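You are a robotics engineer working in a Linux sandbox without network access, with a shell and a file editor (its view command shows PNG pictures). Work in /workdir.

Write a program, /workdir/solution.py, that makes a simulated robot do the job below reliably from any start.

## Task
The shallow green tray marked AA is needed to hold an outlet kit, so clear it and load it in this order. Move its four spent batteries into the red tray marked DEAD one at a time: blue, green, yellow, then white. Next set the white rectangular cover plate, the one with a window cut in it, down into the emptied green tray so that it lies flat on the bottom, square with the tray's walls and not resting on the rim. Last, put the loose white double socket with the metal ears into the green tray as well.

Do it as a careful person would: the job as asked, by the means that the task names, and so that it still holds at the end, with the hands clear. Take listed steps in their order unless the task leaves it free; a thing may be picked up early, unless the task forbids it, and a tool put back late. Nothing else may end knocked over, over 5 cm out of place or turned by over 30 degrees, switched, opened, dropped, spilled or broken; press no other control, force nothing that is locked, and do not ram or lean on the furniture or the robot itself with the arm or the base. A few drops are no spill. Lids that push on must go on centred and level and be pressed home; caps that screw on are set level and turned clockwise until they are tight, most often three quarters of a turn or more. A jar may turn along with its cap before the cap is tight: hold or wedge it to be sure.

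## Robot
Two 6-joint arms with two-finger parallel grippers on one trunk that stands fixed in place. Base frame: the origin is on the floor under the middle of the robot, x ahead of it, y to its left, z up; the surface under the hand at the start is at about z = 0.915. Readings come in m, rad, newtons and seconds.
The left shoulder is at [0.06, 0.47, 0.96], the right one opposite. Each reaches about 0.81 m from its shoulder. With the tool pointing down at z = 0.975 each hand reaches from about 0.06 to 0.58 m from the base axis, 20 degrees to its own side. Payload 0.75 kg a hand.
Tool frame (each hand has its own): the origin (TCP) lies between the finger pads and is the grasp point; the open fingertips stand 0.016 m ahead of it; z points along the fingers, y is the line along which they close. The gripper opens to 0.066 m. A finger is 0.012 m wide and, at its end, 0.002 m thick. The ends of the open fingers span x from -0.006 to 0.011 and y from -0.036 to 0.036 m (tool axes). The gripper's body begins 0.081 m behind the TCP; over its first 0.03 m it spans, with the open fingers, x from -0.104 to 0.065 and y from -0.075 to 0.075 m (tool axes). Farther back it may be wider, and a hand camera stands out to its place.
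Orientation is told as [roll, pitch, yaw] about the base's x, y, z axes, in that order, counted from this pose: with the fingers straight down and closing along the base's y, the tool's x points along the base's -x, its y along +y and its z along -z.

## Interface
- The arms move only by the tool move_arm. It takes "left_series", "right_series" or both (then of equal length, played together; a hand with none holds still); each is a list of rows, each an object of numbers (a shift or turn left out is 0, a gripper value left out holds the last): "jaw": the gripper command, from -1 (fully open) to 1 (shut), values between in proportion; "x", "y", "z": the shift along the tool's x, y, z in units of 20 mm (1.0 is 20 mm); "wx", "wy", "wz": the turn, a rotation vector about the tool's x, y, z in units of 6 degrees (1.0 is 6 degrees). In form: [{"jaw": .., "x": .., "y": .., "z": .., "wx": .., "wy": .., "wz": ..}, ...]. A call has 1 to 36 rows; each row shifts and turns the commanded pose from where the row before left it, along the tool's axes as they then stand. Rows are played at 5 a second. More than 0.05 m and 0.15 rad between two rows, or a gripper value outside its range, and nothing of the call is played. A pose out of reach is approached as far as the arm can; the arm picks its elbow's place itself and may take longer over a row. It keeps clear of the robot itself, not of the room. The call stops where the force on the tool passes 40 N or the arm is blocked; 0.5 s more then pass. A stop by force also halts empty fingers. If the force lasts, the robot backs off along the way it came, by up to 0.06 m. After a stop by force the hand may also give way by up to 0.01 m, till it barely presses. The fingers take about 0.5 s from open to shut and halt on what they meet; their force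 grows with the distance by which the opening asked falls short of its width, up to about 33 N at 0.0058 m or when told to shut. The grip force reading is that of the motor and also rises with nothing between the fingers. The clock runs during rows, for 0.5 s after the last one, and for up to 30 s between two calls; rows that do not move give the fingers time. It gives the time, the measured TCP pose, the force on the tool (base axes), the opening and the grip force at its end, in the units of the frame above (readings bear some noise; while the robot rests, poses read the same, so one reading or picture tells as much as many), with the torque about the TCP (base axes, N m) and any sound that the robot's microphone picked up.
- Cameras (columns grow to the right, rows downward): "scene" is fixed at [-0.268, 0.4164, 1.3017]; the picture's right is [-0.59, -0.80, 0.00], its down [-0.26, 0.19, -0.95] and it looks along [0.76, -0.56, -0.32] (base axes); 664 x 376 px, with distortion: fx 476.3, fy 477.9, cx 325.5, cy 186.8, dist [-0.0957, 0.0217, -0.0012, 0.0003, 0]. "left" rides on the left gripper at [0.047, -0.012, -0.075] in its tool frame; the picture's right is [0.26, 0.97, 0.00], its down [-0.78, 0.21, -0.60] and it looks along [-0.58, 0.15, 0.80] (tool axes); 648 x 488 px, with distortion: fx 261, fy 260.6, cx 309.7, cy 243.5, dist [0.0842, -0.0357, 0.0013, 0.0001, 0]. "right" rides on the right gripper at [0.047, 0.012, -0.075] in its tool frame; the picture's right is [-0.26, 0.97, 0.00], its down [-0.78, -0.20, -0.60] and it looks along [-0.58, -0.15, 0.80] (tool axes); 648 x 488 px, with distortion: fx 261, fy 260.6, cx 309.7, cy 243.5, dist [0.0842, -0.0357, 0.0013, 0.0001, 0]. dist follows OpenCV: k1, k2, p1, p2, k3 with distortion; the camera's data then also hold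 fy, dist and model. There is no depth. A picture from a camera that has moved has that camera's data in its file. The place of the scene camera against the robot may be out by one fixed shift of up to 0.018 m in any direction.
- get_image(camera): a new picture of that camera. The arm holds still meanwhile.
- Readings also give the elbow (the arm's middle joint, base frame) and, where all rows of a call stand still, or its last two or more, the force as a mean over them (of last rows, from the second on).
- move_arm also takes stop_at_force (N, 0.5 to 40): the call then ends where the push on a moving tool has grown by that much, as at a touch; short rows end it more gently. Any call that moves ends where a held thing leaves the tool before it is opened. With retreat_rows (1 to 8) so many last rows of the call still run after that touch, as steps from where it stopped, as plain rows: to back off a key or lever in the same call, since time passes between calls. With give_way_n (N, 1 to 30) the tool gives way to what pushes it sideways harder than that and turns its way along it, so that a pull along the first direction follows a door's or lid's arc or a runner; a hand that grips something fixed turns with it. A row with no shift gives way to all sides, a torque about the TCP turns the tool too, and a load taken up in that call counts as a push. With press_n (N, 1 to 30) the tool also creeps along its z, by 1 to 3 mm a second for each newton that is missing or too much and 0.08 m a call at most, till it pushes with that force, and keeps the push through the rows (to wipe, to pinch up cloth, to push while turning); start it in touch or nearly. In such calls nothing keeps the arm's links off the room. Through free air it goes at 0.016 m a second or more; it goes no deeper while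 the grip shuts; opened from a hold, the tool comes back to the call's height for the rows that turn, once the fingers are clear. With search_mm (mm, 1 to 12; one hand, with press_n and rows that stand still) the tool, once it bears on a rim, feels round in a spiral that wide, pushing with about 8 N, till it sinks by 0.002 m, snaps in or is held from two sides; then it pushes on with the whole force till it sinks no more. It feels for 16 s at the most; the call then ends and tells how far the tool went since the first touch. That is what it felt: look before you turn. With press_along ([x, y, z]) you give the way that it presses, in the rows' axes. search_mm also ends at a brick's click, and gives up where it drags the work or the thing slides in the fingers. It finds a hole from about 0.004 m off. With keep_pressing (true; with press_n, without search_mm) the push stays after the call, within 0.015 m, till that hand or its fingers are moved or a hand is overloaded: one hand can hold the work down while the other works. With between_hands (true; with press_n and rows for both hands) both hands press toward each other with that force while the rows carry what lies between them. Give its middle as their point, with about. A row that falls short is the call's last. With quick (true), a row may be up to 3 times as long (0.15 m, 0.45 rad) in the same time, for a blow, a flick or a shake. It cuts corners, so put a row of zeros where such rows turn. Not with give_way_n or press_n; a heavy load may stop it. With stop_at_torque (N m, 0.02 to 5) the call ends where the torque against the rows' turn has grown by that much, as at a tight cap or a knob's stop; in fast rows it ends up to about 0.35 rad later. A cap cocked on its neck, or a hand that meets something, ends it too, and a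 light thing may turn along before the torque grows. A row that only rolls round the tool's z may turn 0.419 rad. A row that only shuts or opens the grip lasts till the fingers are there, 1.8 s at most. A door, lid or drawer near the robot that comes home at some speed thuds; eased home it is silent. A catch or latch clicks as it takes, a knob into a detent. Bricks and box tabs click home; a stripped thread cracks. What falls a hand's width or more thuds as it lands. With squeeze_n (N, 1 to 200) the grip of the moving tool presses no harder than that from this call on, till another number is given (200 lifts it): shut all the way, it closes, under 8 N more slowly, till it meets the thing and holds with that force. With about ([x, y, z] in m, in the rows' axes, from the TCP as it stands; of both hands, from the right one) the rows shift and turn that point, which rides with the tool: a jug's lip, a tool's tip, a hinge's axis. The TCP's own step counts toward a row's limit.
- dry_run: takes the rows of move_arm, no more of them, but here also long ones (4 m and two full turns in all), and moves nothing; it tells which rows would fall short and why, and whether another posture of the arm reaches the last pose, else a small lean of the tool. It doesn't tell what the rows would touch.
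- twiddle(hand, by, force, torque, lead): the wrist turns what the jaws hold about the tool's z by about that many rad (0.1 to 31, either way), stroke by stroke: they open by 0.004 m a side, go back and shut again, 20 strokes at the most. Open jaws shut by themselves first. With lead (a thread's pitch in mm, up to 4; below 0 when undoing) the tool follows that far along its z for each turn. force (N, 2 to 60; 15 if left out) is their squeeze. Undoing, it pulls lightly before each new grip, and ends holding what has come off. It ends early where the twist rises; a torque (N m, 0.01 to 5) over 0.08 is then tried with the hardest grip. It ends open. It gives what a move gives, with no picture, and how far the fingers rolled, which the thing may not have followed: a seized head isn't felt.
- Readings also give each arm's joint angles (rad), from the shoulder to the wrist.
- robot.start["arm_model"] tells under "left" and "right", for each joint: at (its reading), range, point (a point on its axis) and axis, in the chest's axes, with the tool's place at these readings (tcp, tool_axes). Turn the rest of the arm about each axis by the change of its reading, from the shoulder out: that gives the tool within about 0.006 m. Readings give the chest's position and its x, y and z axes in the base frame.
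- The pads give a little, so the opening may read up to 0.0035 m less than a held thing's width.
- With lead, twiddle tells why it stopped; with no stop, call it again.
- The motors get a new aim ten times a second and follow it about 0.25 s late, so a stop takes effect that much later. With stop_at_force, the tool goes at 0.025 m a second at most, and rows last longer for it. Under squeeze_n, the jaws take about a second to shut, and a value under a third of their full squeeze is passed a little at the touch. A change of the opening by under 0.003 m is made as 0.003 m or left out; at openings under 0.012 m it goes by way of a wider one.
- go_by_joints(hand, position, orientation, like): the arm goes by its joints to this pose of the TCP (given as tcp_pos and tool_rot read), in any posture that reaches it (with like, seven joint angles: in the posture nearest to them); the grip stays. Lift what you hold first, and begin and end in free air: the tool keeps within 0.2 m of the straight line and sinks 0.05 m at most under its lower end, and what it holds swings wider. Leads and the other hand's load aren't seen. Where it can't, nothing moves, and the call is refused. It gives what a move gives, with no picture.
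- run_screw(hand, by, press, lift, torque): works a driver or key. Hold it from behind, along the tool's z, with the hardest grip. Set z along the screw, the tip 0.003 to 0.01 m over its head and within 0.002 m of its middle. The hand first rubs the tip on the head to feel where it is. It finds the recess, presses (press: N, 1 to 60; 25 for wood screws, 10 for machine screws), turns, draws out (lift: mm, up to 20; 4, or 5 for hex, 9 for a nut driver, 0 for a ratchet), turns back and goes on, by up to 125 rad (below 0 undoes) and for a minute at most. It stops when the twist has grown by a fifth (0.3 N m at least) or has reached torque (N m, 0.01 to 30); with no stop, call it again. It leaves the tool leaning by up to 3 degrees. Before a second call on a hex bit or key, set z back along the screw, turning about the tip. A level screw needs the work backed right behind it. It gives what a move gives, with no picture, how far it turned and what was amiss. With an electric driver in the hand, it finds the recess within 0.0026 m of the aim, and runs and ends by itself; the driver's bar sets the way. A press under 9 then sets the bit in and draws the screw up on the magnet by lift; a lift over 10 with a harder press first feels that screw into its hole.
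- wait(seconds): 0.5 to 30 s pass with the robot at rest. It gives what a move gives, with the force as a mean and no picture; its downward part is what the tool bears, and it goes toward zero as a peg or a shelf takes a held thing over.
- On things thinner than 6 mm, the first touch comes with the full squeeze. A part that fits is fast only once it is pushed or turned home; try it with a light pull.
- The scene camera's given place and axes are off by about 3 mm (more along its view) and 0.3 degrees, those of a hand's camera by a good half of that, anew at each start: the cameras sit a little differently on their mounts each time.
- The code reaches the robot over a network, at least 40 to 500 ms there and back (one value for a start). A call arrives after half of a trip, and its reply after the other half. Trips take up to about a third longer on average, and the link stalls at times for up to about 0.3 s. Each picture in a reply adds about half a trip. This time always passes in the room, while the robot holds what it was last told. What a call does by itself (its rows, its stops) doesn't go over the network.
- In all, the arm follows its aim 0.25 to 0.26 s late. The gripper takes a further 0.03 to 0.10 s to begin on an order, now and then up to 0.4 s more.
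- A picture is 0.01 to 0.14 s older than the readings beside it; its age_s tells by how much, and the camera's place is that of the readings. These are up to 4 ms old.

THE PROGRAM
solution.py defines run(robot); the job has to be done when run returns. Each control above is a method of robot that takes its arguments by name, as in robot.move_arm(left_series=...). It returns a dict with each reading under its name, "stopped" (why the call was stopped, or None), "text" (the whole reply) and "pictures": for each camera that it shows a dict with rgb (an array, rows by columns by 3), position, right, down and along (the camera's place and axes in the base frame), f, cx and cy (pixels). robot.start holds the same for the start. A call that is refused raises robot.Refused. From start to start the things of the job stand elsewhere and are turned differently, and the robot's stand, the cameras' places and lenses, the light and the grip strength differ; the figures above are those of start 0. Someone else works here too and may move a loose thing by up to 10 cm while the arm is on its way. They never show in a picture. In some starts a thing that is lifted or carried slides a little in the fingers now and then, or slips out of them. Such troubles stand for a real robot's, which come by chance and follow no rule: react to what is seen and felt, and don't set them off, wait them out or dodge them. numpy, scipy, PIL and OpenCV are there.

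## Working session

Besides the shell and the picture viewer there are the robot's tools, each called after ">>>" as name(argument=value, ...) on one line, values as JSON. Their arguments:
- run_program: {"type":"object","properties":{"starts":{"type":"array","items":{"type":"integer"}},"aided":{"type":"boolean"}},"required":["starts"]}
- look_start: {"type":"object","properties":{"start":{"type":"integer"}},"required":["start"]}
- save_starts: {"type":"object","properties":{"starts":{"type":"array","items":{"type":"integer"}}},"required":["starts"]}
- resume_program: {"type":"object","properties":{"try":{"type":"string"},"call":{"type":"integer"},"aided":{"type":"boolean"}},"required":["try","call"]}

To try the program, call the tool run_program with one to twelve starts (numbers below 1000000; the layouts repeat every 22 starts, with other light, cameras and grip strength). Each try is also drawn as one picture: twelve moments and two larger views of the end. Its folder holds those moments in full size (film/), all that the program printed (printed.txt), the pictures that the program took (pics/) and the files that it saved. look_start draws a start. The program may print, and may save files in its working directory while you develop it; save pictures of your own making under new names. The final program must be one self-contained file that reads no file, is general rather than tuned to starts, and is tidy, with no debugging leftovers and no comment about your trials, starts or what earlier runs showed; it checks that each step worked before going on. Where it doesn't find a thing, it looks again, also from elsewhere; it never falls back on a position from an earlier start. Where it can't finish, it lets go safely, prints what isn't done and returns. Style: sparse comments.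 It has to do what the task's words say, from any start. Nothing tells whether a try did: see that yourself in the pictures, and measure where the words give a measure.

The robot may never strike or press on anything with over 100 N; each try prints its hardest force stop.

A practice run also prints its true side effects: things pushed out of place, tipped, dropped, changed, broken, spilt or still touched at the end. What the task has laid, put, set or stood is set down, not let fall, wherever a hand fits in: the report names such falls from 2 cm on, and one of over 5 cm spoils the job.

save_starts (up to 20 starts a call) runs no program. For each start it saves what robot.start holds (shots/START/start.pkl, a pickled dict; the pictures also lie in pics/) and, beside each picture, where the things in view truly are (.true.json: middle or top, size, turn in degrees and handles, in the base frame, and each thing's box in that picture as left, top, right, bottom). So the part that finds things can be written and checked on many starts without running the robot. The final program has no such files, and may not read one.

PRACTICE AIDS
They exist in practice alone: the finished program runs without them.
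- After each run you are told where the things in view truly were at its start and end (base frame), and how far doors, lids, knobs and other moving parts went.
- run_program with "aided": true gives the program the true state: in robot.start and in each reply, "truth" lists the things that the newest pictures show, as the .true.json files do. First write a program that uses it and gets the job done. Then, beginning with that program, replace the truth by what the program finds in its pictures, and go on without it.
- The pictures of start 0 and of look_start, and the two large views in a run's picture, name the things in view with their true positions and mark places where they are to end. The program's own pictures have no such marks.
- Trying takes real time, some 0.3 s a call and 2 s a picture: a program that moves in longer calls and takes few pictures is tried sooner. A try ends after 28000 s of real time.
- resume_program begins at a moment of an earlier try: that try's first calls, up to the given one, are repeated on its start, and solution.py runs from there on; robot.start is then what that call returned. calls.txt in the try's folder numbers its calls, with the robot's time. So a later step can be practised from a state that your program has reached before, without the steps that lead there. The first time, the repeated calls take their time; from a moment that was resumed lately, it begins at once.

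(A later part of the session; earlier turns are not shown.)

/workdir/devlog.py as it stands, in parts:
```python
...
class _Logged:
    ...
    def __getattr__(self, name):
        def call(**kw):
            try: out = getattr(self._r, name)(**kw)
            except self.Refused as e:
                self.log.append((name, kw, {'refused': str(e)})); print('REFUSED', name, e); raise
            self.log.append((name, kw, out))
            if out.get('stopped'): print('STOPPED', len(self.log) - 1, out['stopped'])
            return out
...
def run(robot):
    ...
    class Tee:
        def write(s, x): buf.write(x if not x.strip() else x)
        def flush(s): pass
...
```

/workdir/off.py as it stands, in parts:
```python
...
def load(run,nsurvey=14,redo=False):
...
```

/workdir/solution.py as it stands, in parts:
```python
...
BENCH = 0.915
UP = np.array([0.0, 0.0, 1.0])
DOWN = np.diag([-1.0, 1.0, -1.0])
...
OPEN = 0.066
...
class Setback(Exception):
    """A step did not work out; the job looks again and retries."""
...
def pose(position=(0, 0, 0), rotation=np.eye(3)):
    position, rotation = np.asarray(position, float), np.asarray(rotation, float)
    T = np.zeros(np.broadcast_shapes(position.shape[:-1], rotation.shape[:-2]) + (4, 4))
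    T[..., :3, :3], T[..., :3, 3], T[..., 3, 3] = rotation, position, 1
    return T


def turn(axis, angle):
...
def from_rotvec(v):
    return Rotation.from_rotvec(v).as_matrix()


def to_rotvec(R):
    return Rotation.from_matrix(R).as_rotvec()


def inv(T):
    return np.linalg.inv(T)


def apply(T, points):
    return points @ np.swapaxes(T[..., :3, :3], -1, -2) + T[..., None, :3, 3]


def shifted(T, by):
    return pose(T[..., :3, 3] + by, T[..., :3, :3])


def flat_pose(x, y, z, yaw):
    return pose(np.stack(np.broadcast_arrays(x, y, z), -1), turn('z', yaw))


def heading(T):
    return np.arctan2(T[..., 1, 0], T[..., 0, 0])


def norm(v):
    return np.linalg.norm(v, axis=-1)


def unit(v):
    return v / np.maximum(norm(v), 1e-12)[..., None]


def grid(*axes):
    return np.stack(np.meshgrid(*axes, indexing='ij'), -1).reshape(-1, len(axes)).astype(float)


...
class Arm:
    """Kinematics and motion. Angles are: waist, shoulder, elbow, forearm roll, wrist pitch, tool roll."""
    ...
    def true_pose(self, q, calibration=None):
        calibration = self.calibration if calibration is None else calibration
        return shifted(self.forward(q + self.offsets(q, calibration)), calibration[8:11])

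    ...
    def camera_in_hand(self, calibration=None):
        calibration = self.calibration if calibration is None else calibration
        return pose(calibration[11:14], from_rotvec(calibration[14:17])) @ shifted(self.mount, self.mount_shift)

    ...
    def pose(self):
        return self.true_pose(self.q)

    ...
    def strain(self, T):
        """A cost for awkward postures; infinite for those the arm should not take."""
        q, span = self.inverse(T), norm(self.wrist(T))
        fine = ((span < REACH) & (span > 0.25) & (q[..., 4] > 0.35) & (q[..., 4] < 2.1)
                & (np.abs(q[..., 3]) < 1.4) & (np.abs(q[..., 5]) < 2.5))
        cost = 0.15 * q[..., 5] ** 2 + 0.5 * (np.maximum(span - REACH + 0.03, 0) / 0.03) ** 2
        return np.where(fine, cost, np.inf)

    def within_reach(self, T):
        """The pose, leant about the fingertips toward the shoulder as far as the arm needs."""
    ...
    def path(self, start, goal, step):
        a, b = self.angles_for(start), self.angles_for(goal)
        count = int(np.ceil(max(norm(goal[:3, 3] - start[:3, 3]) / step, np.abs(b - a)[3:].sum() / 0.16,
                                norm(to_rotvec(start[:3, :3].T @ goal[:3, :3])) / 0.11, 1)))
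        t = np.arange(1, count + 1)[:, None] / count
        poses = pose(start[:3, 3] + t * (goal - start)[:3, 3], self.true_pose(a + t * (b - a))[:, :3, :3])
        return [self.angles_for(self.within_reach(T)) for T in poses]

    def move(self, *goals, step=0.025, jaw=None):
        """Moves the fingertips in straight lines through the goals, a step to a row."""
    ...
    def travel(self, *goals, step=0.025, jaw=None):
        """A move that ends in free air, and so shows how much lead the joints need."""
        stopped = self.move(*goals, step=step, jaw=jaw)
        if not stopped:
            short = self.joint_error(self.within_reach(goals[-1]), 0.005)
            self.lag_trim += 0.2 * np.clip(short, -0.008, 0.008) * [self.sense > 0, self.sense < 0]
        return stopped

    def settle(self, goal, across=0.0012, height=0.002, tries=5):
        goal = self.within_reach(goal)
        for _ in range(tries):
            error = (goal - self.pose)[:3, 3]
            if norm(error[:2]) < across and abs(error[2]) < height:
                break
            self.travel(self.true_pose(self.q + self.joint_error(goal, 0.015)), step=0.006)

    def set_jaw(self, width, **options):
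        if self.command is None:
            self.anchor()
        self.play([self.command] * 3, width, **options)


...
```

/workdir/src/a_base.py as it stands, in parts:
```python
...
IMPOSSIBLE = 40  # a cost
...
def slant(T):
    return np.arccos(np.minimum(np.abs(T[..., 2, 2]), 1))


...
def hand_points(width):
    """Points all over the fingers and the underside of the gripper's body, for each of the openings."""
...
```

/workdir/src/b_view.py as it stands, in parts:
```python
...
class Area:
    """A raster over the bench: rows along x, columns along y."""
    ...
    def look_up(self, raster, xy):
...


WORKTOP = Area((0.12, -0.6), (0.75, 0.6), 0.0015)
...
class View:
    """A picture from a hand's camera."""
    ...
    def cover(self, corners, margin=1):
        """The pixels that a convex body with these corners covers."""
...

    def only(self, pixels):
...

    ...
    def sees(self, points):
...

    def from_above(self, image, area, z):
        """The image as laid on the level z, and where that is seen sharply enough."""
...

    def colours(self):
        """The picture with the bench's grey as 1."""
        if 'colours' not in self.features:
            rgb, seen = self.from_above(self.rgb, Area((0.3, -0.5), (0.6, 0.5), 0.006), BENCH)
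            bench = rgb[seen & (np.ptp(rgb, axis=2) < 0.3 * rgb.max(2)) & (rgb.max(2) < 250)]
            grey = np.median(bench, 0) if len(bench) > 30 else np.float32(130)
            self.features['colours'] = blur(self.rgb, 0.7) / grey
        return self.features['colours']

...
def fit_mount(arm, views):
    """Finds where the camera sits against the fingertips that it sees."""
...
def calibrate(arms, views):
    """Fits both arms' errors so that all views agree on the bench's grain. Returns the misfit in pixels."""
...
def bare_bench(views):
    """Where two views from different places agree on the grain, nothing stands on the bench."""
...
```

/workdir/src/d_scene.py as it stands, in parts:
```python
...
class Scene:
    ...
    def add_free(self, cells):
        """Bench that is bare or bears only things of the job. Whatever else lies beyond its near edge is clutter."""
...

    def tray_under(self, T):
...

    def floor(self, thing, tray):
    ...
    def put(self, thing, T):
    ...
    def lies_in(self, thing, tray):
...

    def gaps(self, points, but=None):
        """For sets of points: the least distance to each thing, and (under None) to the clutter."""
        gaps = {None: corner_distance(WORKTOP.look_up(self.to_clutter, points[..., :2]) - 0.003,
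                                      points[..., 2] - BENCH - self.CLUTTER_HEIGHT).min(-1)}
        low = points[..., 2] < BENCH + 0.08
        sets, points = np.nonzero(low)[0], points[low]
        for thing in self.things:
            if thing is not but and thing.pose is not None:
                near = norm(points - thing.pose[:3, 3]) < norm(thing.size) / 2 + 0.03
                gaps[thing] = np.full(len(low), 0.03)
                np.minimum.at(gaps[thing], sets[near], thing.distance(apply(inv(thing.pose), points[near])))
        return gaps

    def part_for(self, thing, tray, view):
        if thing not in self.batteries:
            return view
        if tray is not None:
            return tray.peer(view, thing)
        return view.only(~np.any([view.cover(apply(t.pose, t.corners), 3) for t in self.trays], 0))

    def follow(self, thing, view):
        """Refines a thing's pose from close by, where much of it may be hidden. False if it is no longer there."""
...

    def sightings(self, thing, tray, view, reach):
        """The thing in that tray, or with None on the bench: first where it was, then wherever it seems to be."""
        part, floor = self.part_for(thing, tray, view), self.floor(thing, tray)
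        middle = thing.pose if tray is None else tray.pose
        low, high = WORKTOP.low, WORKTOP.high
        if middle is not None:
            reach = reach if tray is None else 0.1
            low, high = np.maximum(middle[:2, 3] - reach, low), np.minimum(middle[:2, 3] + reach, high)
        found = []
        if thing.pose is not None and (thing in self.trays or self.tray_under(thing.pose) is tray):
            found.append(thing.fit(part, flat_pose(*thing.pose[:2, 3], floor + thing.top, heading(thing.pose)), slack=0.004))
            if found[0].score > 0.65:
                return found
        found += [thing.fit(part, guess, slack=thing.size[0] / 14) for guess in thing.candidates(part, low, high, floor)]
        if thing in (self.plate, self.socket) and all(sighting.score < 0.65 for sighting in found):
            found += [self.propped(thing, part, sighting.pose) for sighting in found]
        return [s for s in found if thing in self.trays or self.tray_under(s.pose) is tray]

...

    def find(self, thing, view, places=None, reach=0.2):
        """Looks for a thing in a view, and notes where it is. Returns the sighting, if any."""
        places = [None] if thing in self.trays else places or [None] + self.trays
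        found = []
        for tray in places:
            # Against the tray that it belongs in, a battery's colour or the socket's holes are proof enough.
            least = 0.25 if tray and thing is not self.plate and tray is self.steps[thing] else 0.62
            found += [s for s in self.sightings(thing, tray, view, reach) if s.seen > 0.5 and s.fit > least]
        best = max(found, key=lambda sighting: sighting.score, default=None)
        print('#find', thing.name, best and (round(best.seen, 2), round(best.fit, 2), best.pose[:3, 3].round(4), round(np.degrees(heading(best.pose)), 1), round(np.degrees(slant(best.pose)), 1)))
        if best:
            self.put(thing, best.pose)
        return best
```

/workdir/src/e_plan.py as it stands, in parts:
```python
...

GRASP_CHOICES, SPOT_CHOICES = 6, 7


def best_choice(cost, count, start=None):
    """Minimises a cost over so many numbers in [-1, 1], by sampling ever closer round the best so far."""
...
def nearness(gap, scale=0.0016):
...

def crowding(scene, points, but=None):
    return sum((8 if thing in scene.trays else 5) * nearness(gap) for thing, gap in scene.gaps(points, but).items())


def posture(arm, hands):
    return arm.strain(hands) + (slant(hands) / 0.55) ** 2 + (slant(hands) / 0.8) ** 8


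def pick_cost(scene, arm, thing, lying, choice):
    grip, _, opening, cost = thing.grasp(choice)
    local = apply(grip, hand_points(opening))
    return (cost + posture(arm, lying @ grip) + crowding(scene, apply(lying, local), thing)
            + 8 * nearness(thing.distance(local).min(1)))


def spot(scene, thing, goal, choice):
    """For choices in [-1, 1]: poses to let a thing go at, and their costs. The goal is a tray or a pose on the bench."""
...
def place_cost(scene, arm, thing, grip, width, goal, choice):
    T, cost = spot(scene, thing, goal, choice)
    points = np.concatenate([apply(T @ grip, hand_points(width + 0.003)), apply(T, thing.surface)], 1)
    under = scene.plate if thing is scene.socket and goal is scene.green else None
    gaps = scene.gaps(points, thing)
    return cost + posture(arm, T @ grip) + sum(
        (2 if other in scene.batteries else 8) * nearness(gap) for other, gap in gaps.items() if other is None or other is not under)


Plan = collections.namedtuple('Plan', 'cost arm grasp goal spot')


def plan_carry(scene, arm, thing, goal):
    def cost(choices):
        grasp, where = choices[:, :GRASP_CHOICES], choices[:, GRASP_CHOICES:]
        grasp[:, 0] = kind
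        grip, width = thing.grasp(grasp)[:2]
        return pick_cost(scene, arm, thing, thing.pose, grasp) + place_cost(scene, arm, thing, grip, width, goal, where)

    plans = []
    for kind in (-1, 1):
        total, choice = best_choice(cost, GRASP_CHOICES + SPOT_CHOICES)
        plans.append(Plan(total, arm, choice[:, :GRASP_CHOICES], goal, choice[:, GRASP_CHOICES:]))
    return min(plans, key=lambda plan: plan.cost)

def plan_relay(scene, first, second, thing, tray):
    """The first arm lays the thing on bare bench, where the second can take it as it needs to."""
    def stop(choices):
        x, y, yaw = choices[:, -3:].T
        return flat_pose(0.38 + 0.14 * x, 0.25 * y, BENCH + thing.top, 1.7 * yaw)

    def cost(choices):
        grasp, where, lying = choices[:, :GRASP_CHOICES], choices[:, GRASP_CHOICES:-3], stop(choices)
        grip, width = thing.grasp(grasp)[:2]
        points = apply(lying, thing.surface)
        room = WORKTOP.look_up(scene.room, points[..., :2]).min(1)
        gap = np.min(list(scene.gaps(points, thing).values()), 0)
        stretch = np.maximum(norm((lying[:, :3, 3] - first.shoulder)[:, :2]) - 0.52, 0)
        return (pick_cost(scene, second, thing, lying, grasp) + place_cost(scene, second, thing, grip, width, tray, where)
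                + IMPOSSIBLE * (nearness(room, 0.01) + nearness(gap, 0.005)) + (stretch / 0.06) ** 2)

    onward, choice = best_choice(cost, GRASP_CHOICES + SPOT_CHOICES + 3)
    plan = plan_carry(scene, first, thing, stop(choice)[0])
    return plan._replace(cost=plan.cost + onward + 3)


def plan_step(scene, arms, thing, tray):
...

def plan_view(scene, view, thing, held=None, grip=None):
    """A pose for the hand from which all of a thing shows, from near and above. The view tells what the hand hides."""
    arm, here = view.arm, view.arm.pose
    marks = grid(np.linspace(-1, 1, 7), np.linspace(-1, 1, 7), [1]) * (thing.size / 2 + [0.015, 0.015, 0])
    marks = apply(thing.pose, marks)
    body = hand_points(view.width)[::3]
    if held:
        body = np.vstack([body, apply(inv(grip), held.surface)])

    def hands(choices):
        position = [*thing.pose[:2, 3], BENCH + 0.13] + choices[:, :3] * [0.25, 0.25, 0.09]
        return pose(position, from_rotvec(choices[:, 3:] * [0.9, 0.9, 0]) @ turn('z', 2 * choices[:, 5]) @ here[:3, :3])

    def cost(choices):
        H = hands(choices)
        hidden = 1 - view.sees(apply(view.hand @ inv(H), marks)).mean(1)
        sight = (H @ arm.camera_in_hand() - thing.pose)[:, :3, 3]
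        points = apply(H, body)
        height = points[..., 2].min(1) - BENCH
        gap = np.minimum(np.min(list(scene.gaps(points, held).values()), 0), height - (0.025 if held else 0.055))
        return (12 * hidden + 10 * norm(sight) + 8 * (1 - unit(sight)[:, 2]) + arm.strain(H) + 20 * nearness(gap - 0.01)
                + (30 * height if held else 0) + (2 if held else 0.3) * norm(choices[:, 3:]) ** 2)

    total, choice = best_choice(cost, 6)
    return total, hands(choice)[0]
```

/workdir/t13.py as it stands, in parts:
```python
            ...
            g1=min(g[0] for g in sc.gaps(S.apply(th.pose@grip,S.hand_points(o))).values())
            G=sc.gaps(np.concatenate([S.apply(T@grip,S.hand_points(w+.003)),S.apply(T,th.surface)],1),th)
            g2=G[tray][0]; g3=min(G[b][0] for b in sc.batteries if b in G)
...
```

```bash
cd /workdir && python3 - <<'E'
s=open('src/e_plan.py').read()
a=s.index('def crowding(');b=s.index('def posture(')
s=s[:a]+'''def crowding(scene, points, but, battery_weight):
    return sum((battery_weight if thing in scene.batteries else 8) * nearness(gap)
               for thing, gap in scene.gaps(points, but).items())


'''+s[b:]
s=s.replace("crowding(scene, apply(lying, local), thing)","crowding(scene, apply(lying, local), [thing], 5)")
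a=s.index('    under = scene.plate');b=s.index("Plan = collections")
s=s[:a]+'''    but = [thing, scene.plate] if goal is scene.green else [thing]
    return cost + posture(arm, T @ grip) + crowding(scene, points, but, 2)


def bench_spot(scene, thing, choice):
    x, y, yaw = choice.T
    T = flat_pose(0.38 + 0.14 * x, 0.35 * y, BENCH + thing.top, 1.7 * yaw)
    points = apply(T, thing.surface)
    room = WORKTOP.look_up(scene.room, points[..., :2]).min(1)
    return T, IMPOSSIBLE * (nearness(room, 0.01) + nearness(scene.gap(points, [thing]), 0.005))


'''+s[b:]
a=s.index('    def stop(choices)');b=s.index("    return plan._replace")
s=s[:a]+'''    def cost(choices):
        grasp, where = choices[:, :GRASP_CHOICES], choices[:, GRASP_CHOICES:-3]
        grip, width = thing.grasp(grasp)[:2]
        lying, total = bench_spot(scene, thing, choices[:, -3:])
        stretch = np.maximum(norm((lying[:, :3, 3] - first.shoulder)[:, :2]) - 0.52, 0)
        return (total + (stretch / 0.06) ** 2 + pick_cost(scene, second, thing, lying, grasp)
                + place_cost(scene, second, thing, grip, width, tray, where))

    onward, choice = best_choice(cost, GRASP_CHOICES + SPOT_CHOICES + 3)
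    plan = plan_carry(scene, first, thing, bench_spot(scene, thing, choice[:, -3:])[0][0])
'''+s[b:]
a=s.index('def plan_view(')
s=s[:a]+'''def plan_release(scene, arm, load, goal, start):
    """Where to let go of what the hand holds: at the goal if it can, else anywhere on bare bench."""
    if goal is not None:
        total, choice = best_choice(lambda choices: place_cost(scene, arm, *load, goal, choices), SPOT_CHOICES, start)
        if total < IMPOSSIBLE / 2:
            return spot(scene, load.thing, goal, choice)[0][0]

    def cost(choices):
        lying, total = bench_spot(scene, load.thing, choices[:, -3:])
        return total + 10 * norm((lying - arm.pose)[:, :2, 3]) + place_cost(scene, arm, *load, lying, choices[:, :-3])

    choice = best_choice(cost, SPOT_CHOICES + 3)[1]
    return spot(scene, load.thing, bench_spot(scene, load.thing, choice[:, -3:])[0], choice[:, :-3])[0][0]


def plan_view(scene, view, place, size, like, load):
    """A pose for the hand from which a box shows whole, from near and above. The view tells what the hand hides."""
    arm, body = view.arm, moving_points(view.width, load)[::2]
    marks = apply(place, grid(np.linspace(-1, 1, 7), np.linspace(-1, 1, 7), [1]) * (size / 2 + [0.012, 0.012, 0]))

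    def hands(choices):
        position = [*place[:2, 3], BENCH + 0.125] + choices[:, :3] * [0.25, 0.25, 0.09]
        return pose(position, from_rotvec(choices[:, 3:] * [0.9, 0.9, 0]) @ turn('z', 2 * choices[:, 5]) @ like[:3, :3])

    def cost(choices):
        H = hands(choices)
        hidden = 1 - view.sees(apply(view.hand @ inv(H), marks)).mean(1)
        sight = (H @ arm.camera_in_hand() - place)[:, :3, 3]
        total = (10 * hidden + 10 * norm(sight) + 8 * (1 - unit(sight)[:, 2]) + arm.strain(H)
                 + 10 * nearness(headroom(scene, apply(H, body), load)) + 0.3 * norm(choices[:, 3:]) ** 2)
        return total + (40 * (H[:, 2, 3] - BENCH) + 8 * norm(choices[:, 3:]) ** 2 if load else 0)

    total, choice = best_choice(cost, 6)
    return total, hands(choice)[0]


def moving_points(width, load):
    return np.vstack([hand_points(width)] + ([apply(inv(load.grip), load.thing.surface)] if load else []))


def headroom(scene, points, load):
    """How much lower the points could pass. A load is carried low, so that it would not fall far."""
    above = points[..., 2].min(-1) - BENCH
    if load:
        return np.minimum(scene.gap(points, [load.thing]) - 0.009, above - 0.03)
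    return np.minimum(scene.gap(points) - 0.02, above - 0.055)


def plan_route(scene, arm, goal, width, load):
    """Two poses, above the hand and above the goal, with a clear straight way between them."""
    start, body = arm.pose, moving_points(width, load)
    for level in min(start[2, 3], goal[2, 3]) + np.arange(0, 0.2, 0.003):
        ends = [arm.within_reach(shifted(T, max(level - T[2, 3], 0) * UP)) for T in (start, goal)]
        way = np.concatenate([ends, arm.true_pose(np.array(arm.path(*ends, 0.012)))])
        if headroom(scene, apply(way, body), load).min() > 0:
            return ends
    raise Setback('the way is blocked')
'''
s=s.replace("Plan = collections.namedtuple('Plan', 'cost arm grasp goal spot')\n\n\n","")
s=s.replace("GRASP_CHOICES, SPOT_CHOICES = 6, 7\n","GRASP_CHOICES, SPOT_CHOICES = 6, 7\nPlan = collections.namedtuple('Plan', 'cost arm grasp goal spot')\nLoad = collections.namedtuple('Load', 'thing grip width')  # grip: the hand's pose in the thing's frame\n")
open('src/e_plan.py','w').write(s)
s=open('src/d_scene.py').read()
s=s.replace("def gaps(self, points, but=None):","def gaps(self, points, but=()):").replace("if thing is not but and thing.pose","if thing not in but and thing.pose")
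s=s.replace('''    def part_for(''','''    def gap(self, points, but=()):
        return np.min(list(self.gaps(points, but).values()), 0)

    def part_for(''')
open('src/d_scene.py','w').write(s)
s=open('t13.py').read()
s=s.replace("],1),th)","],1),[th])")
open('t13.py','w').write(s)
E
cat > src/f_job.py <<'E'


# ---------------------------------------------------------------- the job

class Job:
    # For the left hand, mirrored for the right: x, y, height over the bench, yaw and lean in degrees.
    SURVEY = [(0.27, 0.14, 0.20, 0, 0), (0.39, 0.10, 0.18, -10, 0), (0.40, -0.03, 0.12, -50, 28),
              (0.40, 0.15, 0.12, -110, 0), (0.45, 0.28, 0.18, 0, 0), (0.36, 0.25, 0.14, 60, 0), (0.28, 0.44, 0.21, 0, 0)]

    def __init__(self, robot):
        self.arms = [Arm(robot, 'left'), Arm(robot, 'right')]
        self.scene = Scene()
        self.arm = None  # the one at work; the other waits at the last pose of the survey
        self.load = None
        self.open_views = {}

    def survey_pose(self, index):
        x, y, height, yaw, lean = self.SURVEY[index]
        position = np.array([x, y * self.arm.side, BENCH + height])
        leaning = from_rotvec(np.radians(lean) * unit(np.cross(position - self.arm.shoulder, UP)))
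        return pose(position, leaning @ turn('z', np.radians(yaw * self.arm.side)) @ DOWN)

    def survey(self):
        """Pictures the bench with both hands, to calibrate the arms and to see what lies where."""
        inner, outer = sorted(self.arms, key=lambda arm: abs(arm.pose[1, 3]))
        self.arm = outer
        self.go(self.survey_pose(-1))
        views, order = [], list(range(len(self.SURVEY)))
        for self.arm, indices in ((inner, order), (outer, order[::-1])):
            for index in indices:
                self.go(self.survey_pose(index), jaw=OPEN)
                views.append(View(self.arm))
            fit_mount(self.arm, views[-len(indices):])
            self.open_views[self.arm] = views[-1]
        misfit = calibrate(self.arms, views)
        print('#calibration', misfit)
        if misfit > 1:
            raise Setback('the arms could not be calibrated')
        self.scene.add_free(bare_bench(views))
        for thing in self.scene.things[:4]:
            found = [s for view in views for s in self.scene.sightings(thing, None, view, 1, False) if s.score > 0.3]
            if found:
                self.scene.put(thing, max(found, key=lambda sighting: sighting.score).pose)
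        for thing in self.scene.things[:4]:
            if thing.pose is None:
                self.locate(thing)

    # moving

    def check_load(self):
        if self.load and self.arm.width < self.load.width - 0.006:
            thing, T = self.load.thing, self.arm.pose @ inv(self.load.grip)
            thing.pose = flat_pose(*T[:2, 3], self.scene.floor(thing, self.scene.tray_under(T)) + thing.top, heading(T))
            self.load = None
            raise Setback(f'the {thing.name} is not in the fingers')

    def go(self, goal, step=0.025, jaw=None):
        for _ in range(3):
            stopped = self.arm.travel(goal, step=min(step, 0.016) if self.load else step, jaw=jaw)
            self.check_load()
            if not stopped:
                return
            step /= 2
        raise Setback('the arm was stopped: ' + stopped)

    def fly(self, goal, jaw=None):
        goal = self.arm.within_reach(goal)
        rise, over = plan_route(self.scene, self.arm, goal, max(self.arm.width, jaw or 0), self.load)
        if rise[2, 3] > self.arm.pose[2, 3] + 0.002:
            self.go(rise, 0.01)
        self.go(over, jaw=jaw)
        if over[2, 3] > goal[2, 3] + 0.002:
            self.go(goal, 0.01)

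    def use(self, arm):
        if self.arm not in (arm, None):
            self.fly(self.survey_pose(-1), OPEN)
        self.arm = arm

    def lower(self, goal, press):
        """Eases the hand down to the goal and a little past it. Returns how far above the goal it stays."""
        near = shifted(goal, 0.005 * UP)
        self.arm.move(near, step=0.005)
        print('#near', ((self.arm.pose - near)[:3, 3] * 1000).round(1))
        self.arm.settle(near, 0.0012, 0.004, 2)
        for _ in range(3):
            stopped = self.arm.move(shifted(goal, -press * UP), step=0.003)
            above = (self.arm.pose - goal)[2, 3]
            print('#lower', round(press * 1000, 1), ((self.arm.pose - goal)[:3, 3] * 1000).round(1), np.degrees(to_rotvec(self.arm.pose[:3, :3] @ goal[:3, :3].T)).round(1))
            if stopped or above < 0.001:
                break
            press += min(above, 0.003)
        return above

    # looking

    def look(self):
        """A new picture. What the hand holds is measured in it, and then left out of it."""
        view = View(self.arm).locate()
        if self.load:
            thing, grip, _ = self.load
            sighting = max((thing.fit(view, view.hand @ inv(grip), HELD * scale, 0.004 * scale) for scale in (1, 3)),
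                           key=lambda sighting: round(sighting.fit, 1))
            D = grip @ inv(view.hand) @ sighting.pose
            print('#held', round(sighting.seen, 2), round(sighting.fit, 2), (D[:3, 3] * 1000).round(1), np.degrees(to_rotvec(D[:3, :3])).round(1))
            if sighting.seen > 0.15 and sighting.fit > 0.7:
                self.load = self.load._replace(grip=inv(sighting.pose) @ view.hand)
        return self.past_load(view)

    def past_load(self, view):
        if not self.load:
            return view
        return view.only(~view.cover(apply(view.hand @ inv(self.load.grip), self.load.thing.surface), 4))

    def look_at(self, place, size, like=None):
        options = []
        for arm in [self.arm] if self.load else self.arms:
            view = copy.copy(self.open_views[arm])
            view.width = arm.width if self.load else OPEN
            cost, hand = plan_view(self.scene, self.past_load(view.locate()), place, size,
                                   arm.pose if like is None else like, self.load)
            options.append((cost + 1.2 * (arm is not self.arm), arm, hand))
        _, arm, hand = min(options, key=lambda option: option[0])
        print('#view', arm.name, [round(o[0], 1) for o in options], hand[:3, 3].round(3))
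        self.use(arm)
        self.fly(hand, None if self.load else OPEN)
        return self.look()

    def spot_in(self, view, thing):
        """Looks for a thing in a view, after bringing the trays up to date, and then also its neighbours."""
        def shows(other):
            return (other is not thing and other.pose is not None and not (self.load and other is self.load.thing)
                    and norm((view.camera - other.pose)[:3, 3]) < 0.3 and view.sees(apply(other.pose, other.surface)).mean() > 0.7)

        scene = self.scene
        for tray in filter(shows, scene.trays):
            scene.find(tray, view)
        sighting = scene.find(thing, view)
        for other in scene.steps:
            if shows(other):
                scene.find(other, view, [scene.tray_under(other.pose)])
            elif other in scene.batteries and other.pose is None and shows(scene.green):
                scene.find(other, view, [scene.green])
        return sighting

    def locate(self, thing, like=None):
        """Gets a close look at a thing: where it was last seen, else round about, else all over the bench."""
        def closer_look():
            home = self.scene.green if thing.pose is None else self.scene.tray_under(thing.pose) or thing
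            for _ in range(2):
                expected = home.pose
                sighting = self.spot_in(self.look_at(expected, home.size, like), thing)
                if norm((home.pose - expected)[:2, 3]) < 0.02:
                    break
            return sighting

        if (thing.pose is not None or thing in self.scene.batteries) and closer_look():
            return
        last = (self.arm.pose if thing.pose is None else thing.pose)[:2, 3]
        places = grid([0.28, 0.39, 0.5], np.arange(-0.45, 0.5, 0.15))
        places = np.vstack([last + grid([-0.05, 0.05], [-0.06, 0.06]), places[np.argsort(norm(places - last))]])
        for x, y in places[:7] if self.load else places:
            if self.spot_in(self.look_at(pose((x, y, BENCH)), np.array([0.12, 0.14, 0]), like), thing) and closer_look():
                return
        raise Setback(f'the {thing.name} is nowhere to be seen')

    # handling

    def pick(self, thing, plan):
        grip, width, opening, _ = (values[0] for values in thing.grasp(plan.grasp))
        print('#pick', thing.name, plan.arm.name, round(plan.cost, 1), 'w', width, round(opening, 4), 'lean', round(np.degrees(slant(thing.pose @ grip))), plan.grasp.round(2))
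        back = pose((0, 0, -0.03))
        self.use(plan.arm)
        self.fly(thing.pose @ grip @ back, opening)
        if not self.scene.follow(thing, self.look()):
            raise Setback(f'the {thing.name} has moved')
        hand = thing.pose @ grip
        self.arm.settle(hand @ pose((0, 0, -0.006 - min(thing.size[2], 0.02))))
        if self.lower(hand, 0.002 if thing is self.scene.plate else 0) > 0.004:
            self.go(hand @ back, 0.006)
            raise Setback(f'the fingers did not get round the {thing.name}')
        self.arm.set_jaw(0, squeeze_n=25)
        print('#closed', self.arm.width, ((self.arm.pose - hand)[:3, 3] * 1000).round(1))
        if not -0.005 < self.arm.width - width < 0.004:
            self.arm.set_jaw(opening)
            self.go(hand @ back, 0.006)
            raise Setback(f'the fingers missed the {thing.name}')
        self.load = Load(thing, inv(thing.pose) @ self.arm.pose, width)
        self.load.grip[:3, 3] -= grip[:3, 1] * (grip[:3, 1] @ (self.load.grip - grip)[:3, 3])  # the jaws centre it

    def place(self, goal, choice=None):
        scene, thing = self.scene, self.load.thing
        if isinstance(goal, Tray):
            self.locate(goal, spot(scene, thing, goal, choice)[0][0] @ self.load.grip)
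        lying = plan_release(scene, self.arm, self.load, goal, choice)
        tray = scene.tray_under(lying)
        print('#place', tray and tray.name, lying[:3, 3].round(4), round(np.degrees(heading(lying)), 1), 'lean', round(np.degrees(slant(lying @ self.load.grip))))
        rim = BENCH + (tray.size[2] if tray else 0.02)
        entry = (rim + 0.01 - apply(lying, thing.surface)[:, 2].min()) * UP
        if tray:
            entry[:2] = np.clip((tray.pose - lying)[:2, 3], -0.003, 0.003)
        self.fly(shifted(lying, entry) @ self.load.grip)
        view = self.look()
        if tray:
            before = tray.pose
            if not scene.follow(tray, view):
                raise Setback(f'the {tray.name} has moved')
            lying = tray.pose @ inv(before) @ lying
        hand = lying @ self.load.grip
        self.arm.settle(shifted(hand, entry))
        self.check_load()
        if self.lower(hand, 0.001) > (0.016 if thing in scene.batteries else 0.008):
            self.go(shifted(hand, entry), 0.006)
            raise Setback(f'the {thing.name} would not go down')
        self.arm.set_jaw(self.load.width + 0.006)
        self.load = None
        thing.pose = flat_pose(*lying[:2, 3], scene.floor(thing, tray) + thing.top, heading(lying))
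        self.go(self.arm.pose @ pose((0, 0, -0.03)), 0.006)

    def carry_out(self, thing, tray):
        plan = None
        for attempt in range(12):
            try:
                if not self.load:
                    self.locate(thing)
                    if self.scene.lies_in(thing, tray):
                        return
                    plan = plan_step(self.scene, self.arms, thing, tray)
                    self.pick(thing, plan)
                self.place(plan.goal, plan.spot)
            except Setback as trouble:
                print(f'Trying again: {trouble}.')
        raise Setback(f'the {thing.name} could not be put into the {tray.name}')

    def finish(self):
        if self.load:
            self.place(None)
        self.use(None)


def run(robot):
    job = Job(robot)
    steps = list(job.scene.steps.items())
    try:
        job.survey()
        while steps:
            job.carry_out(*steps[0])
            steps.pop(0)
        print('All done.')
    except (Setback, robot.Refused) as trouble:
        print(f'Giving up: {trouble}.')
        print('Not done: ' + ', '.join(f'{thing.name} into the {tray.name}' for thing, tray in steps) + '.')
    try:
        job.finish()
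    except (Setback, robot.Refused) as trouble:
        print(f'The hand is not clear: {trouble}.')
E
python3 - <<'E'
s=open('/workdir/src/d_scene.py').read()
s=s.replace("def sightings(self, thing, tray, view, reach):","def sightings(self, thing, tray, view, thorough=True):")
a=s.index("        middle = thing.pose if"); b=s.index("        found = []\n        if thing.pose")
s=s[:a]+"        low, high = (tray.pose[:2, 3] - 0.1, tray.pose[:2, 3] + 0.1) if tray else view.bounds()\n"+s[b:]
s=s.replace("if thing in (self.plate, self.socket) and all(","if thorough and thing in (self.plate, self.socket) and all(")
s=s.replace("places=None, reach=0.2):","places=None):").replace("self.sightings(thing, tray, view, reach)","self.sightings(thing, tray, view)")
open('/workdir/src/d_scene.py','w').write(s)
s=open('/workdir/src/f_job.py').read()
s=s.replace("view, 1, False)","view, False)")
open('/workdir/src/f_job.py','w').write(s)
s=open('/workdir/src/b_view.py').read()
s=s.replace('''    def colours(self):''','''    def bounds(self):
        """Two corners of the stretch of bench that is in view."""
        area = Area(WORKTOP.low, WORKTOP.high, 0.02)
        places = np.vstack([area.place(np.argwhere(self.from_above(self.clear, area, BENCH)[1])), self.hand[:2, 3]])
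        return places.min(0) - 0.03, places.max(0) + 0.03

    def colours(self):''')
open('/workdir/src/b_view.py','w').write(s)
s=open('/workdir/devlog.py').read()
s=s.replace("def write(s, x): buf.write(x if not x.strip() else x)","def write(s, x): buf.write(' [%d]\\n' % (len(r.log) - 1) if x == '\\n' else x)")
s=s.replace("print('STOPPED', len(self.log) - 1, out['stopped'])","print('STOPPED', out['stopped'][:70])")
open('/workdir/devlog.py','w').write(s)
E
cat > build.sh <<'E'
#!/bin/sh
cd /workdir && cat src/*.py devlog.py > solution.py && python3 -m py_compile solution.py && wc -l solution.py
E
chmod +x build.sh; ./build.sh; df -h /workdir | tail -1; du -sh runs/008_start3/*
```

```text
1383 solution.py
/dev/vda        252G  2.1G   80G   3% /
4.0K	runs/008_start3/cal.pkl
4.0K	runs/008_start3/calls.txt
2.9M	runs/008_start3/film
1.4M	runs/008_start3/film.png
27M	runs/008_start3/log.pkl
4.0K	runs/008_start3/out.txt
14M	runs/008_start3/pics
4.0K	runs/008_start3/printed.txt
28K	runs/008_start3/solution.py
```

>>> run_program(starts=[0,5], aided=true)

```text
start 0: the program ran to its end; ended at 1648 s after 801 calls; force stops 0; side effects: none; picture: runs/009_start0/film.png
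truly, at the start (base frame, m): AA battery middle [0.456, 0.039, 0.926], turned 122.0 degrees; parts bin middle [0.348, 0.23, 0.935], turned 42.0 degrees; AA battery middle [0.48, 0.054, 0.926], turned 122.0 degrees; AA battery middle [0.504, 0.069, 0.926], turned 122.0 degrees; AA battery middle [0.528, 0.083, 0.926], turned 122.0 degrees; cover plate middle [0.374, -0.092, 0.917], turned -62.0 degrees; aa bin top [0.49, 0.061, 0.919], turned 32.0 degrees; spare outlet middle [0.338, -0.001, 0.928], turned -92.0 degrees; parts bin middle [0.49, 0.061, 0.926], turned 32.0 degrees; wiring box middle [0.59, 0.2, 0.95], turned -5.0 degrees; battery tester slider middle [0.62, 0.038, 0.942], slid to -0.0 (shut 0.0, open 0.024); voltage pen middle [0.576, 0.357, 0.925], turned -86.0 degrees; battery tester middle [0.63, 0.08, 0.93], turned -90.0 degrees; warm white light bulb middle [0.657, -0.486, 0.942], turned -90.0 degrees; splicing stand middle [0.61, -0.34, 0.932], turned -10.0 degrees; voltage pen power key middle [0.572, 0.41, 0.937], slid to -0.0 (shut 0.0, open 0.003)
truly, at the end (base frame, m): AA battery middle [0.331, 0.22, 0.926], turned 126.0 degrees; parts bin middle [0.348, 0.229, 0.935], turned 42.0 degrees; AA battery middle [0.363, 0.25, 0.926], turned 135.0 degrees; AA battery middle [0.348, 0.222, 0.926], turned 128.0 degrees; AA battery middle [0.36, 0.231, 0.926], turned 131.0 degrees; cover plate middle [0.491, 0.061, 0.921], turned -57.0 degrees; aa bin top [0.49, 0.061, 0.919], turned 32.0 degrees; spare outlet middle [0.338, -0.001, 0.928], turned -92.0 degrees; parts bin middle [0.49, 0.061, 0.926], turned 32.0 degrees; voltage pen power key middle [0.572, 0.41, 0.937], slid to -0.0 (shut 0.0, open 0.003); voltage pen middle [0.576, 0.357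, 0.925], turned -86.0 degrees; splicing stand middle [0.61, -0.34, 0.932], turned -10.0 degrees; warm white light bulb middle [0.657, -0.486, 0.942], turned -90.0 degrees; battery pack middle [0.61, 0.6, 0.941], turned -90.0 degrees; wiring box middle [0.59, 0.2, 0.95], turned -5.0 degrees; parts bin middle [0.66, -0.52, 0.93], turned -90.0 degrees
truly, parts that move: battery tester slider slides from 0 (shut) to 24 (open) mm: -0 at the start, -0 to -0 on the way, -0 at the end; voltage pen power key slides from 0 (shut) to 3 (open) mm: -0 at the start, -0 to -0 on the way, -0 at the end; label printer print key slides from 0 (shut) to 3 (open) mm: -0 at the start, -0 to -0 on the way, -0 at the end; smoke alarm test button slides from 0 (shut) to 3 (open) mm: -0 at the start, -0 to -0 on the way, -0 at the end; label printer word dial turns from 0 (shut) to 140 (open) degrees: 0 at the start, 0 to 0 on the way, 0 at the end; peninsula drawer unit top drawer slides from 0 (shut) to 420 (open) mm: 0 at the start, 0 to 0 on the way, 0 at the end; label printer switch turns from -7 (shut) to 7 (open) degrees: -7 at the start, -7 to -7 on the way, -7 at the end; label printer lid turns from 0 (shut) to 100 (open) degrees: -0 at the start, -0 to -0 on the way, -0 at the end
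Trying again: the cover plate has moved. [127]
Trying again: the cover plate is nowhere to be seen. [211]
Trying again: the cover plate is nowhere to be seen. [272]
Trying again: the cover plate is nowhere to be seen. [336]
Trying again: the cover plate is nowhere to be seen. [396]
Trying again: the cover plate is nowhere to be seen. [472]
Trying again: the cover plate is nowhere to be seen. [533]
Trying again: the cover plate is nowhere to be seen. [606]
Trying again: the cover plate is nowhere to be seen. [677]
Trying again: the cover plate is nowhere to be seen. [739]
Trying again: the cover plate is nowhere to be seen. [800]
Giving up: the cover plate could not be put into the green tray. [800]
Not done: cover plate into the green tray, socket into the green tray. [800]
real 2759 s, cpu 193 s

start 5: the program ran to its end; ended at 793 s after 426 calls; force stops 0; side effects: none; picture: runs/009_start5/film.png
truly, at the start (base frame, m): AA battery middle [0.463, 0.08, 0.926], turned 175.0 degrees; parts bin middle [0.406, 0.386, 0.935], turned -116.0 degrees; AA battery middle [0.466, 0.108, 0.926], turned 175.0 degrees; AA battery middle [0.468, 0.136, 0.926], turned 175.0 degrees; AA battery middle [0.471, 0.163, 0.926], turned 175.0 degrees; cover plate middle [0.443, -0.15, 0.917], turned -44.0 degrees; aa bin top [0.466, 0.12, 0.919], turned 85.0 degrees; spare outlet middle [0.389, 0.252, 0.928], turned 66.0 degrees; parts bin middle [0.466, 0.12, 0.926], turned 85.0 degrees; nine volt battery middle [0.58, -0.09, 0.923], turned -90.0 degrees; outlet tester middle [0.581, 0.033, 0.933], turned -70.0 degrees; wiring box middle [0.59, 0.3, 0.95], turned -5.0 degrees; battery tester slider middle [0.62, 0.138, 0.942], slid to -0.0 (shut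 0.0, open 0.024); battery tester middle [0.63, 0.18, 0.93], turned -90.0 degrees; splicing stand middle [0.61, -0.24, 0.932], turned -10.0 degrees; smoke alarm test button middle [0.67, -0.13, 0.945], slid to -0.0 (shut 0.0, open 0.003)
truly, at the end (base frame, m): parts bin middle [0.406, 0.385, 0.935], turned -116.0 degrees; AA battery middle [0.39, 0.375, 0.926], turned 149.0 degrees; AA battery middle [0.416, 0.386, 0.926], turned 151.0 degrees; AA battery middle [0.388, 0.35, 0.926], turned -26.0 degrees; cover plate middle [0.47, 0.125, 0.921], turned -5.0 degrees; aa bin top [0.47, 0.125, 0.919], turned 87.0 degrees; spare outlet middle [0.389, 0.252, 0.928], turned 66.0 degrees; parts bin middle [0.47, 0.125, 0.926], turned 87.0 degrees; voltage pen power key middle [0.572, 0.51, 0.937], slid to -0.0 (shut 0.0, open 0.003); voltage pen middle [0.576, 0.457, 0.925], turned -86.0 degrees; wiring box middle [0.59, 0.3, 0.95], turned -5.0 degrees; warm white light bulb middle [0.657, -0.386, 0.942], turned -90.0 degrees; parts bin middle [0.66, -0.42, 0.93], turned -90.0 degrees; daylight bulb middle [0.663, -0.454, 0.942], turned -90.0 degrees; splicing stand middle [0.61, -0.24, 0.932], turned -10.0 degrees
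truly, parts that move: battery tester slider slides from 0 (shut) to 24 (open) mm: -0 at the start, -0 to -0 on the way, -0 at the end; smoke alarm test button slides from 0 (shut) to 3 (open) mm: -0 at the start, -0 to -0 on the way, -0 at the end; voltage pen power key slides from 0 (shut) to 3 (open) mm: -0 at the start, -0 to -0 on the way, -0 at the end; label printer print key slides from 0 (shut) to 3 (open) mm: -0 at the start, -0 to -0 on the way, -0 at the end; label printer word dial turns from 0 (shut) to 140 (open) degrees: 0 at the start, 0 to 0 on the way, 0 at the end; label printer switch turns from -7 (shut) to 7 (open) degrees: -7 at the start, -7 to -7 on the way, -7 at the end
 the red tray is nowhere to be seen. [92]
Trying again: the red tray is nowhere to be seen. [138]
Trying again: the cover plate has moved. [182]
Trying again: the green tray is nowhere to be seen. [235]
STOPPED stopped in row 7 (left hand): the held thing left the tool; the comman [242]
Trying again: the cover plate is not in the fingers. [242]
Trying again: the green tray is nowhere to be seen. [276]
Trying again: the green tray is nowhere to be seen. [296]
Trying again: the green tray is nowhere to be seen. [320]
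Trying again: the green tray is nowhere to be seen. [341]
Trying again: the green tray is nowhere to be seen. [363]
Trying again: the green tray is nowhere to be seen. [391]
Trying again: the green tray is nowhere to be seen. [414]
Giving up: the cover plate could not be put into the green tray. [424]
Not done: cover plate into the green tray, socket into the green tray. [424]
real 1745 s, cpu 76 s
```

```bash
cd /workdir; sed 's/np.float64//g; s/array//g; s/[()]//g' runs/009_start0/out.txt | awk -F'[][]' '{n=$(NF-1)} n+0<165' | grep -v '#find' | head -120; sed 's/np.float64//g; s/array//g; s/[()]//g' runs/009_start0/out.txt | awk -F'[][]' '{n=$(NF-1)} n+0<165 && n+0>110' | grep '#find'
```

```text
#calibration 0.2539974613862948 [31]
#view right [3.8, 3.6] [0.447 0.074 1.042] [31]
#pick blue battery left 4.0 w 0.014 0.0197 lean 16 [[-0.97  0.69  0.29  0.33 -0.75  0.16]] [33]
#follow blue battery 0.87 0.91 [ 1.  -1.6  0. ] [37]
#near [ 1.8 -0.4  2.8] [39]
#lower 0 [ 0.4  0.7 -1.6] [0.1 0.1 0.3] [41]
#closed 0.0126 [ 0.8  1.  -1.7] [42]
#view left [8.1] [0.353 0.194 0.984] [42]
#held 0.56 1.0 [1.  0.8 0.2] [-0.  -1.7 -0.8] [45]
#place red tray [0.3307 0.2235 0.926 ] 125.5 lean 16 [45]
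#held 0.55 0.99 [ 0.2 -0.3  0.3] [-0.1 -1.6  1.1] [47]
#follow red tray 0.63 0.99 [ 0.5 -0.3  0. ] [47]
#near [-0.3  0.3  0.1] [49]
#lower 1.0 [0.  0.7 0.9] [-0.1 -0.3  0. ] [50]
#view left [2.2, 5.6] [0.351 0.218 1.032] [52]
#view left [2.9, 4.8] [0.522 0.094 1.025] [55]
#pick green battery left 2.0 w 0.014 0.0232 lean 15 [[-1.    0.8   0.29 -0.26 -0.25  0.11]] [57]
#follow green battery 1.0 0.88 [0.  0.4 0. ] [60]
#near [ 0.5 -0.   0.3] [62]
#lower 0 [ 0.1 -0.  -1.2] [-0.1 -0.2 -0. ] [63]
#closed 0.0126 [-0.9 -0.5 -1.2] [64]
#view left [8.2] [0.36  0.196 0.976] [64]
#held 0.56 0.92 [-1.5  0.1 -1.2] [-0.2 -0.4  0.3] [67]
#place red tray [0.3623 0.2487 0.926 ] 137.5 lean 19 [67]
#held 0.56 0.9 [-1.2 -0.2 -1. ] [-0.4  1.  -0.9] [69]
#follow red tray 0.48 1.0 [ 0.1 -0.   0. ] [69]
#near [-0.1 -0.4 -0.1] [70]
#lower 1.0 [ 0.8  0.1 -1.1] [-0.2 -0.2 -0.1] [71]
#view left [2.4, 5.6] [0.355 0.218 1.034] [73]
#view left [2.6, 4.8] [0.468 0.075 1.006] [76]
#pick yellow battery left 5.2 w 0.014 0.0243 lean 19 [[-0.88  1.    0.36 -0.31 -0.09  0.47]] [78]
#follow yellow battery 1.0 0.94 [-0.7 -0.2  0. ] [81]
#near [0.6 0.1 1. ] [83]
#lower 0 [-0.5  0.6 -0.3] [-0.3 -0.3 -0. ] [84]
#closed 0.0126 [-0.3  0.5 -0.8] [85]
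#view left [8.0] [0.325 0.183 0.998] [85]
#held 0.53 1.0 [ 0.7  0.3 -0.6] [-0.3 -1.  -0.5] [88]
#place red tray [0.3499 0.2232 0.9341] 134.7 lean 16 [88]
#held 0.53 0.97 [ 0.1 -0.4  0.3] [ 0.5 -0.1  1.9] [90]
#follow red tray 0.59 1.0 [-0.7 -0.2  0. ] [90]
#near [ 0.3 -1.2  0.6] [91]
#lower 1.0 [ 0.9 -0.1  0.1] [-0.2 -0.5  0.1] [93]
#view left [2.1, 5.6] [0.353 0.209 1.037] [95]
#view left [2.9, 4.7] [0.445 0.037 0.995] [98]
#pick white battery left 9.3 w 0.014 0.0203 lean 25 [[-0.7   0.87  0.28 -0.75 -0.67  0.32]] [100]
#follow white battery 1.0 0.95 [-1.  -0.3  0. ] [103]
#near [-0.1 -0.4 -0.8] [106]
#lower 0 [-0.3 -0.6 -1. ] [ 0.  -0.2 -0.1] [107]
#closed 0.0126 [-0.3 -0.6 -1.3] [108]
#view left [8.0] [0.364 0.184 0.975] [108]
#held 0.55 0.76 [-0.1  1.6 -1. ] [-0.6 -2.4 -3.3] [111]
#place red tray [0.3604 0.2303 0.9373] 131.2 lean 2 [111]
#held 0.56 0.86 [ 0.1 -1.4  0.7] [0.6 0.9 4.4] [113]
#follow red tray 0.51 1.0 [-0.7  0.4  0. ] [113]
#near [-0.1 -0.2 -0.7] [115]
#lower 1.0 [-0.7 -0.2 -2.5] [ 0.2 -0.2 -0.1] [116]
#view left [2.1, 5.6] [0.355 0.214 1.039] [118]
#view right [3.1, 3.1] [ 0.372 -0.091  0.988] [121]
#pick cover plate right 6.4 w 0.0185 0.034 lean 35 [[-0.71 -0.99 -0.76  0.12  0.64 -0.46]] [124]
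#follow cover plate 0.83 0.0 [ 0.4 -0.7  0. ] [127]
Trying again: the cover plate has moved. [127]
#view right [3.9, 2.1] [ 0.37  -0.095  0.988] [127]
#view right [4.8, 1.8] [ 0.367 -0.185  0.986] [130]
#pick cover plate right 6.4 w 0.0185 0.035 lean 33 [[-0.55 -0.3  -0.73  0.09  0.78 -0.74]] [132]
#follow cover plate 0.84 0.98 [-0.6  0.   0. ] [135]
#near [-0.2  1.8 -0.7] [139]
#lower 2.0 [ 1.1 -0.2  0.5] [ 0.2 -0.5 -0.4] [141]
#closed 0.0175 [ 3.3 -2.6  0.6] [142]
#view right [11.2] [ 0.457 -0.041  1.006] [142]
#held 0.46 0.95 [ 2.4 -0.7 -0.6] [-0.7 -0.6 -1.2] [145]
#place green tray [0.4923 0.0605 0.9282] 32.1 lean 35 [145]
#held 0.47 0.0 [-0.3  0.3  0. ] [0.3 0.2 0.1] [147]
#follow green tray 0.23 1.0 [-0.3  0.3  0. ] [147]
#near [-0.4 -0.3 -1.4] [148]
#lower 1.0 [-0.6  0.3 -3.1] [-0.2 -0.3  0.5] [149]
#view right [4.2, 3.8] [0.473 0.015 1.013] [151]
#view right [4.4, 3.0] [ 0.432 -0.034  1.025] [154]
#view right [4.0, 3.3] [0.409 0.124 1.052] [156]
#view right [4.6, 2.9] [0.519 0.032 1.059] [158]
#view right [4.2, 3.7] [0.506 0.114 1.085] [160]
#view right [4.3, 2.7] [0.485 0.022 1.034] [163]
#find red tray 0.56, 1.0, [0.3478, 0.2304, 0.935 ], 41.6, 0.0 [111]
#find blue battery 0.69, 0.99, [0.3316, 0.2208, 0.926 ], 125.9, 0.0 [111]
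#find green battery 0.78, 0.97, [0.359, 0.246, 0.926], 137.7, 0.0 [111]
#find yellow battery 1.0, 0.99, [0.3496, 0.2241, 0.926 ], 124.9, 0.0 [111]
#find red tray 1.0, 1.0, [0.348 , 0.2305, 0.935 ], 41.7, 0.0 [121]
#find white battery 1.0, 0.97, [0.3599, 0.2319, 0.926 ], 131.7, 0.0 [121]
#find blue battery 1.0, 0.9, [0.3302, 0.2211, 0.926 ], 125.0, 0.0 [121]
#find green battery 1.0, 0.92, [0.3624, 0.2493, 0.926 ], 133.9, 0.0 [121]
#find yellow battery 1.0, 0.98, [0.348 , 0.2227, 0.926 ], 128.1, 0.0 [121]
#find cover plate 1.0, 1.0, [ 0.3738, -0.091 ,  0.9175], 28.0, 0.0 [124]
#find cover plate 0.66, 1.0, [ 0.3781, -0.1772,  0.9175], 26.6, 0.0 [130]
#find cover plate 1.0, 1.0, [ 0.3779, -0.1779,  0.9175], 26.7, 0.0 [132]
#find green tray 0.8, 0.82, [0.4911, 0.0624, 0.926 ], 32.1, 0.0 [145]
#find green tray 0.92, 1.0, [0.4897, 0.0629, 0.926 ], 31.6, 0.0 [154]
#find cover plate None [154]
#find green tray 0.81, 0.96, [0.4893, 0.0636, 0.926 ], 31.8, 0.0 [156]
#find cover plate None [156]
#find green tray 0.94, 1.0, [0.4899, 0.0628, 0.926 ], 31.5, 0.0 [158]
#find red tray 0.9, 1.0, [0.3471, 0.2315, 0.935 ], 42.1, 0.0 [158]
#find cover plate None [158]
#find blue battery 0.95, 0.97, [0.3296, 0.2227, 0.926 ], 125.8, 0.0 [158]
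#find green battery 0.86, 0.89, [0.3629, 0.2503, 0.926 ], 134.4, 0.0 [158]
#find yellow battery 0.73, 1.0, [0.3469, 0.2249, 0.926 ], 127.2, 0.0 [158]
#find white battery 0.7, 1.0, [0.3598, 0.2327, 0.926 ], 131.6, 0.0 [158]
#find cover plate None [160]
#find green tray 0.67, 0.99, [0.4901, 0.064 , 0.926 ], 31.4, 0.0 [163]
#find cover plate None [163]
```

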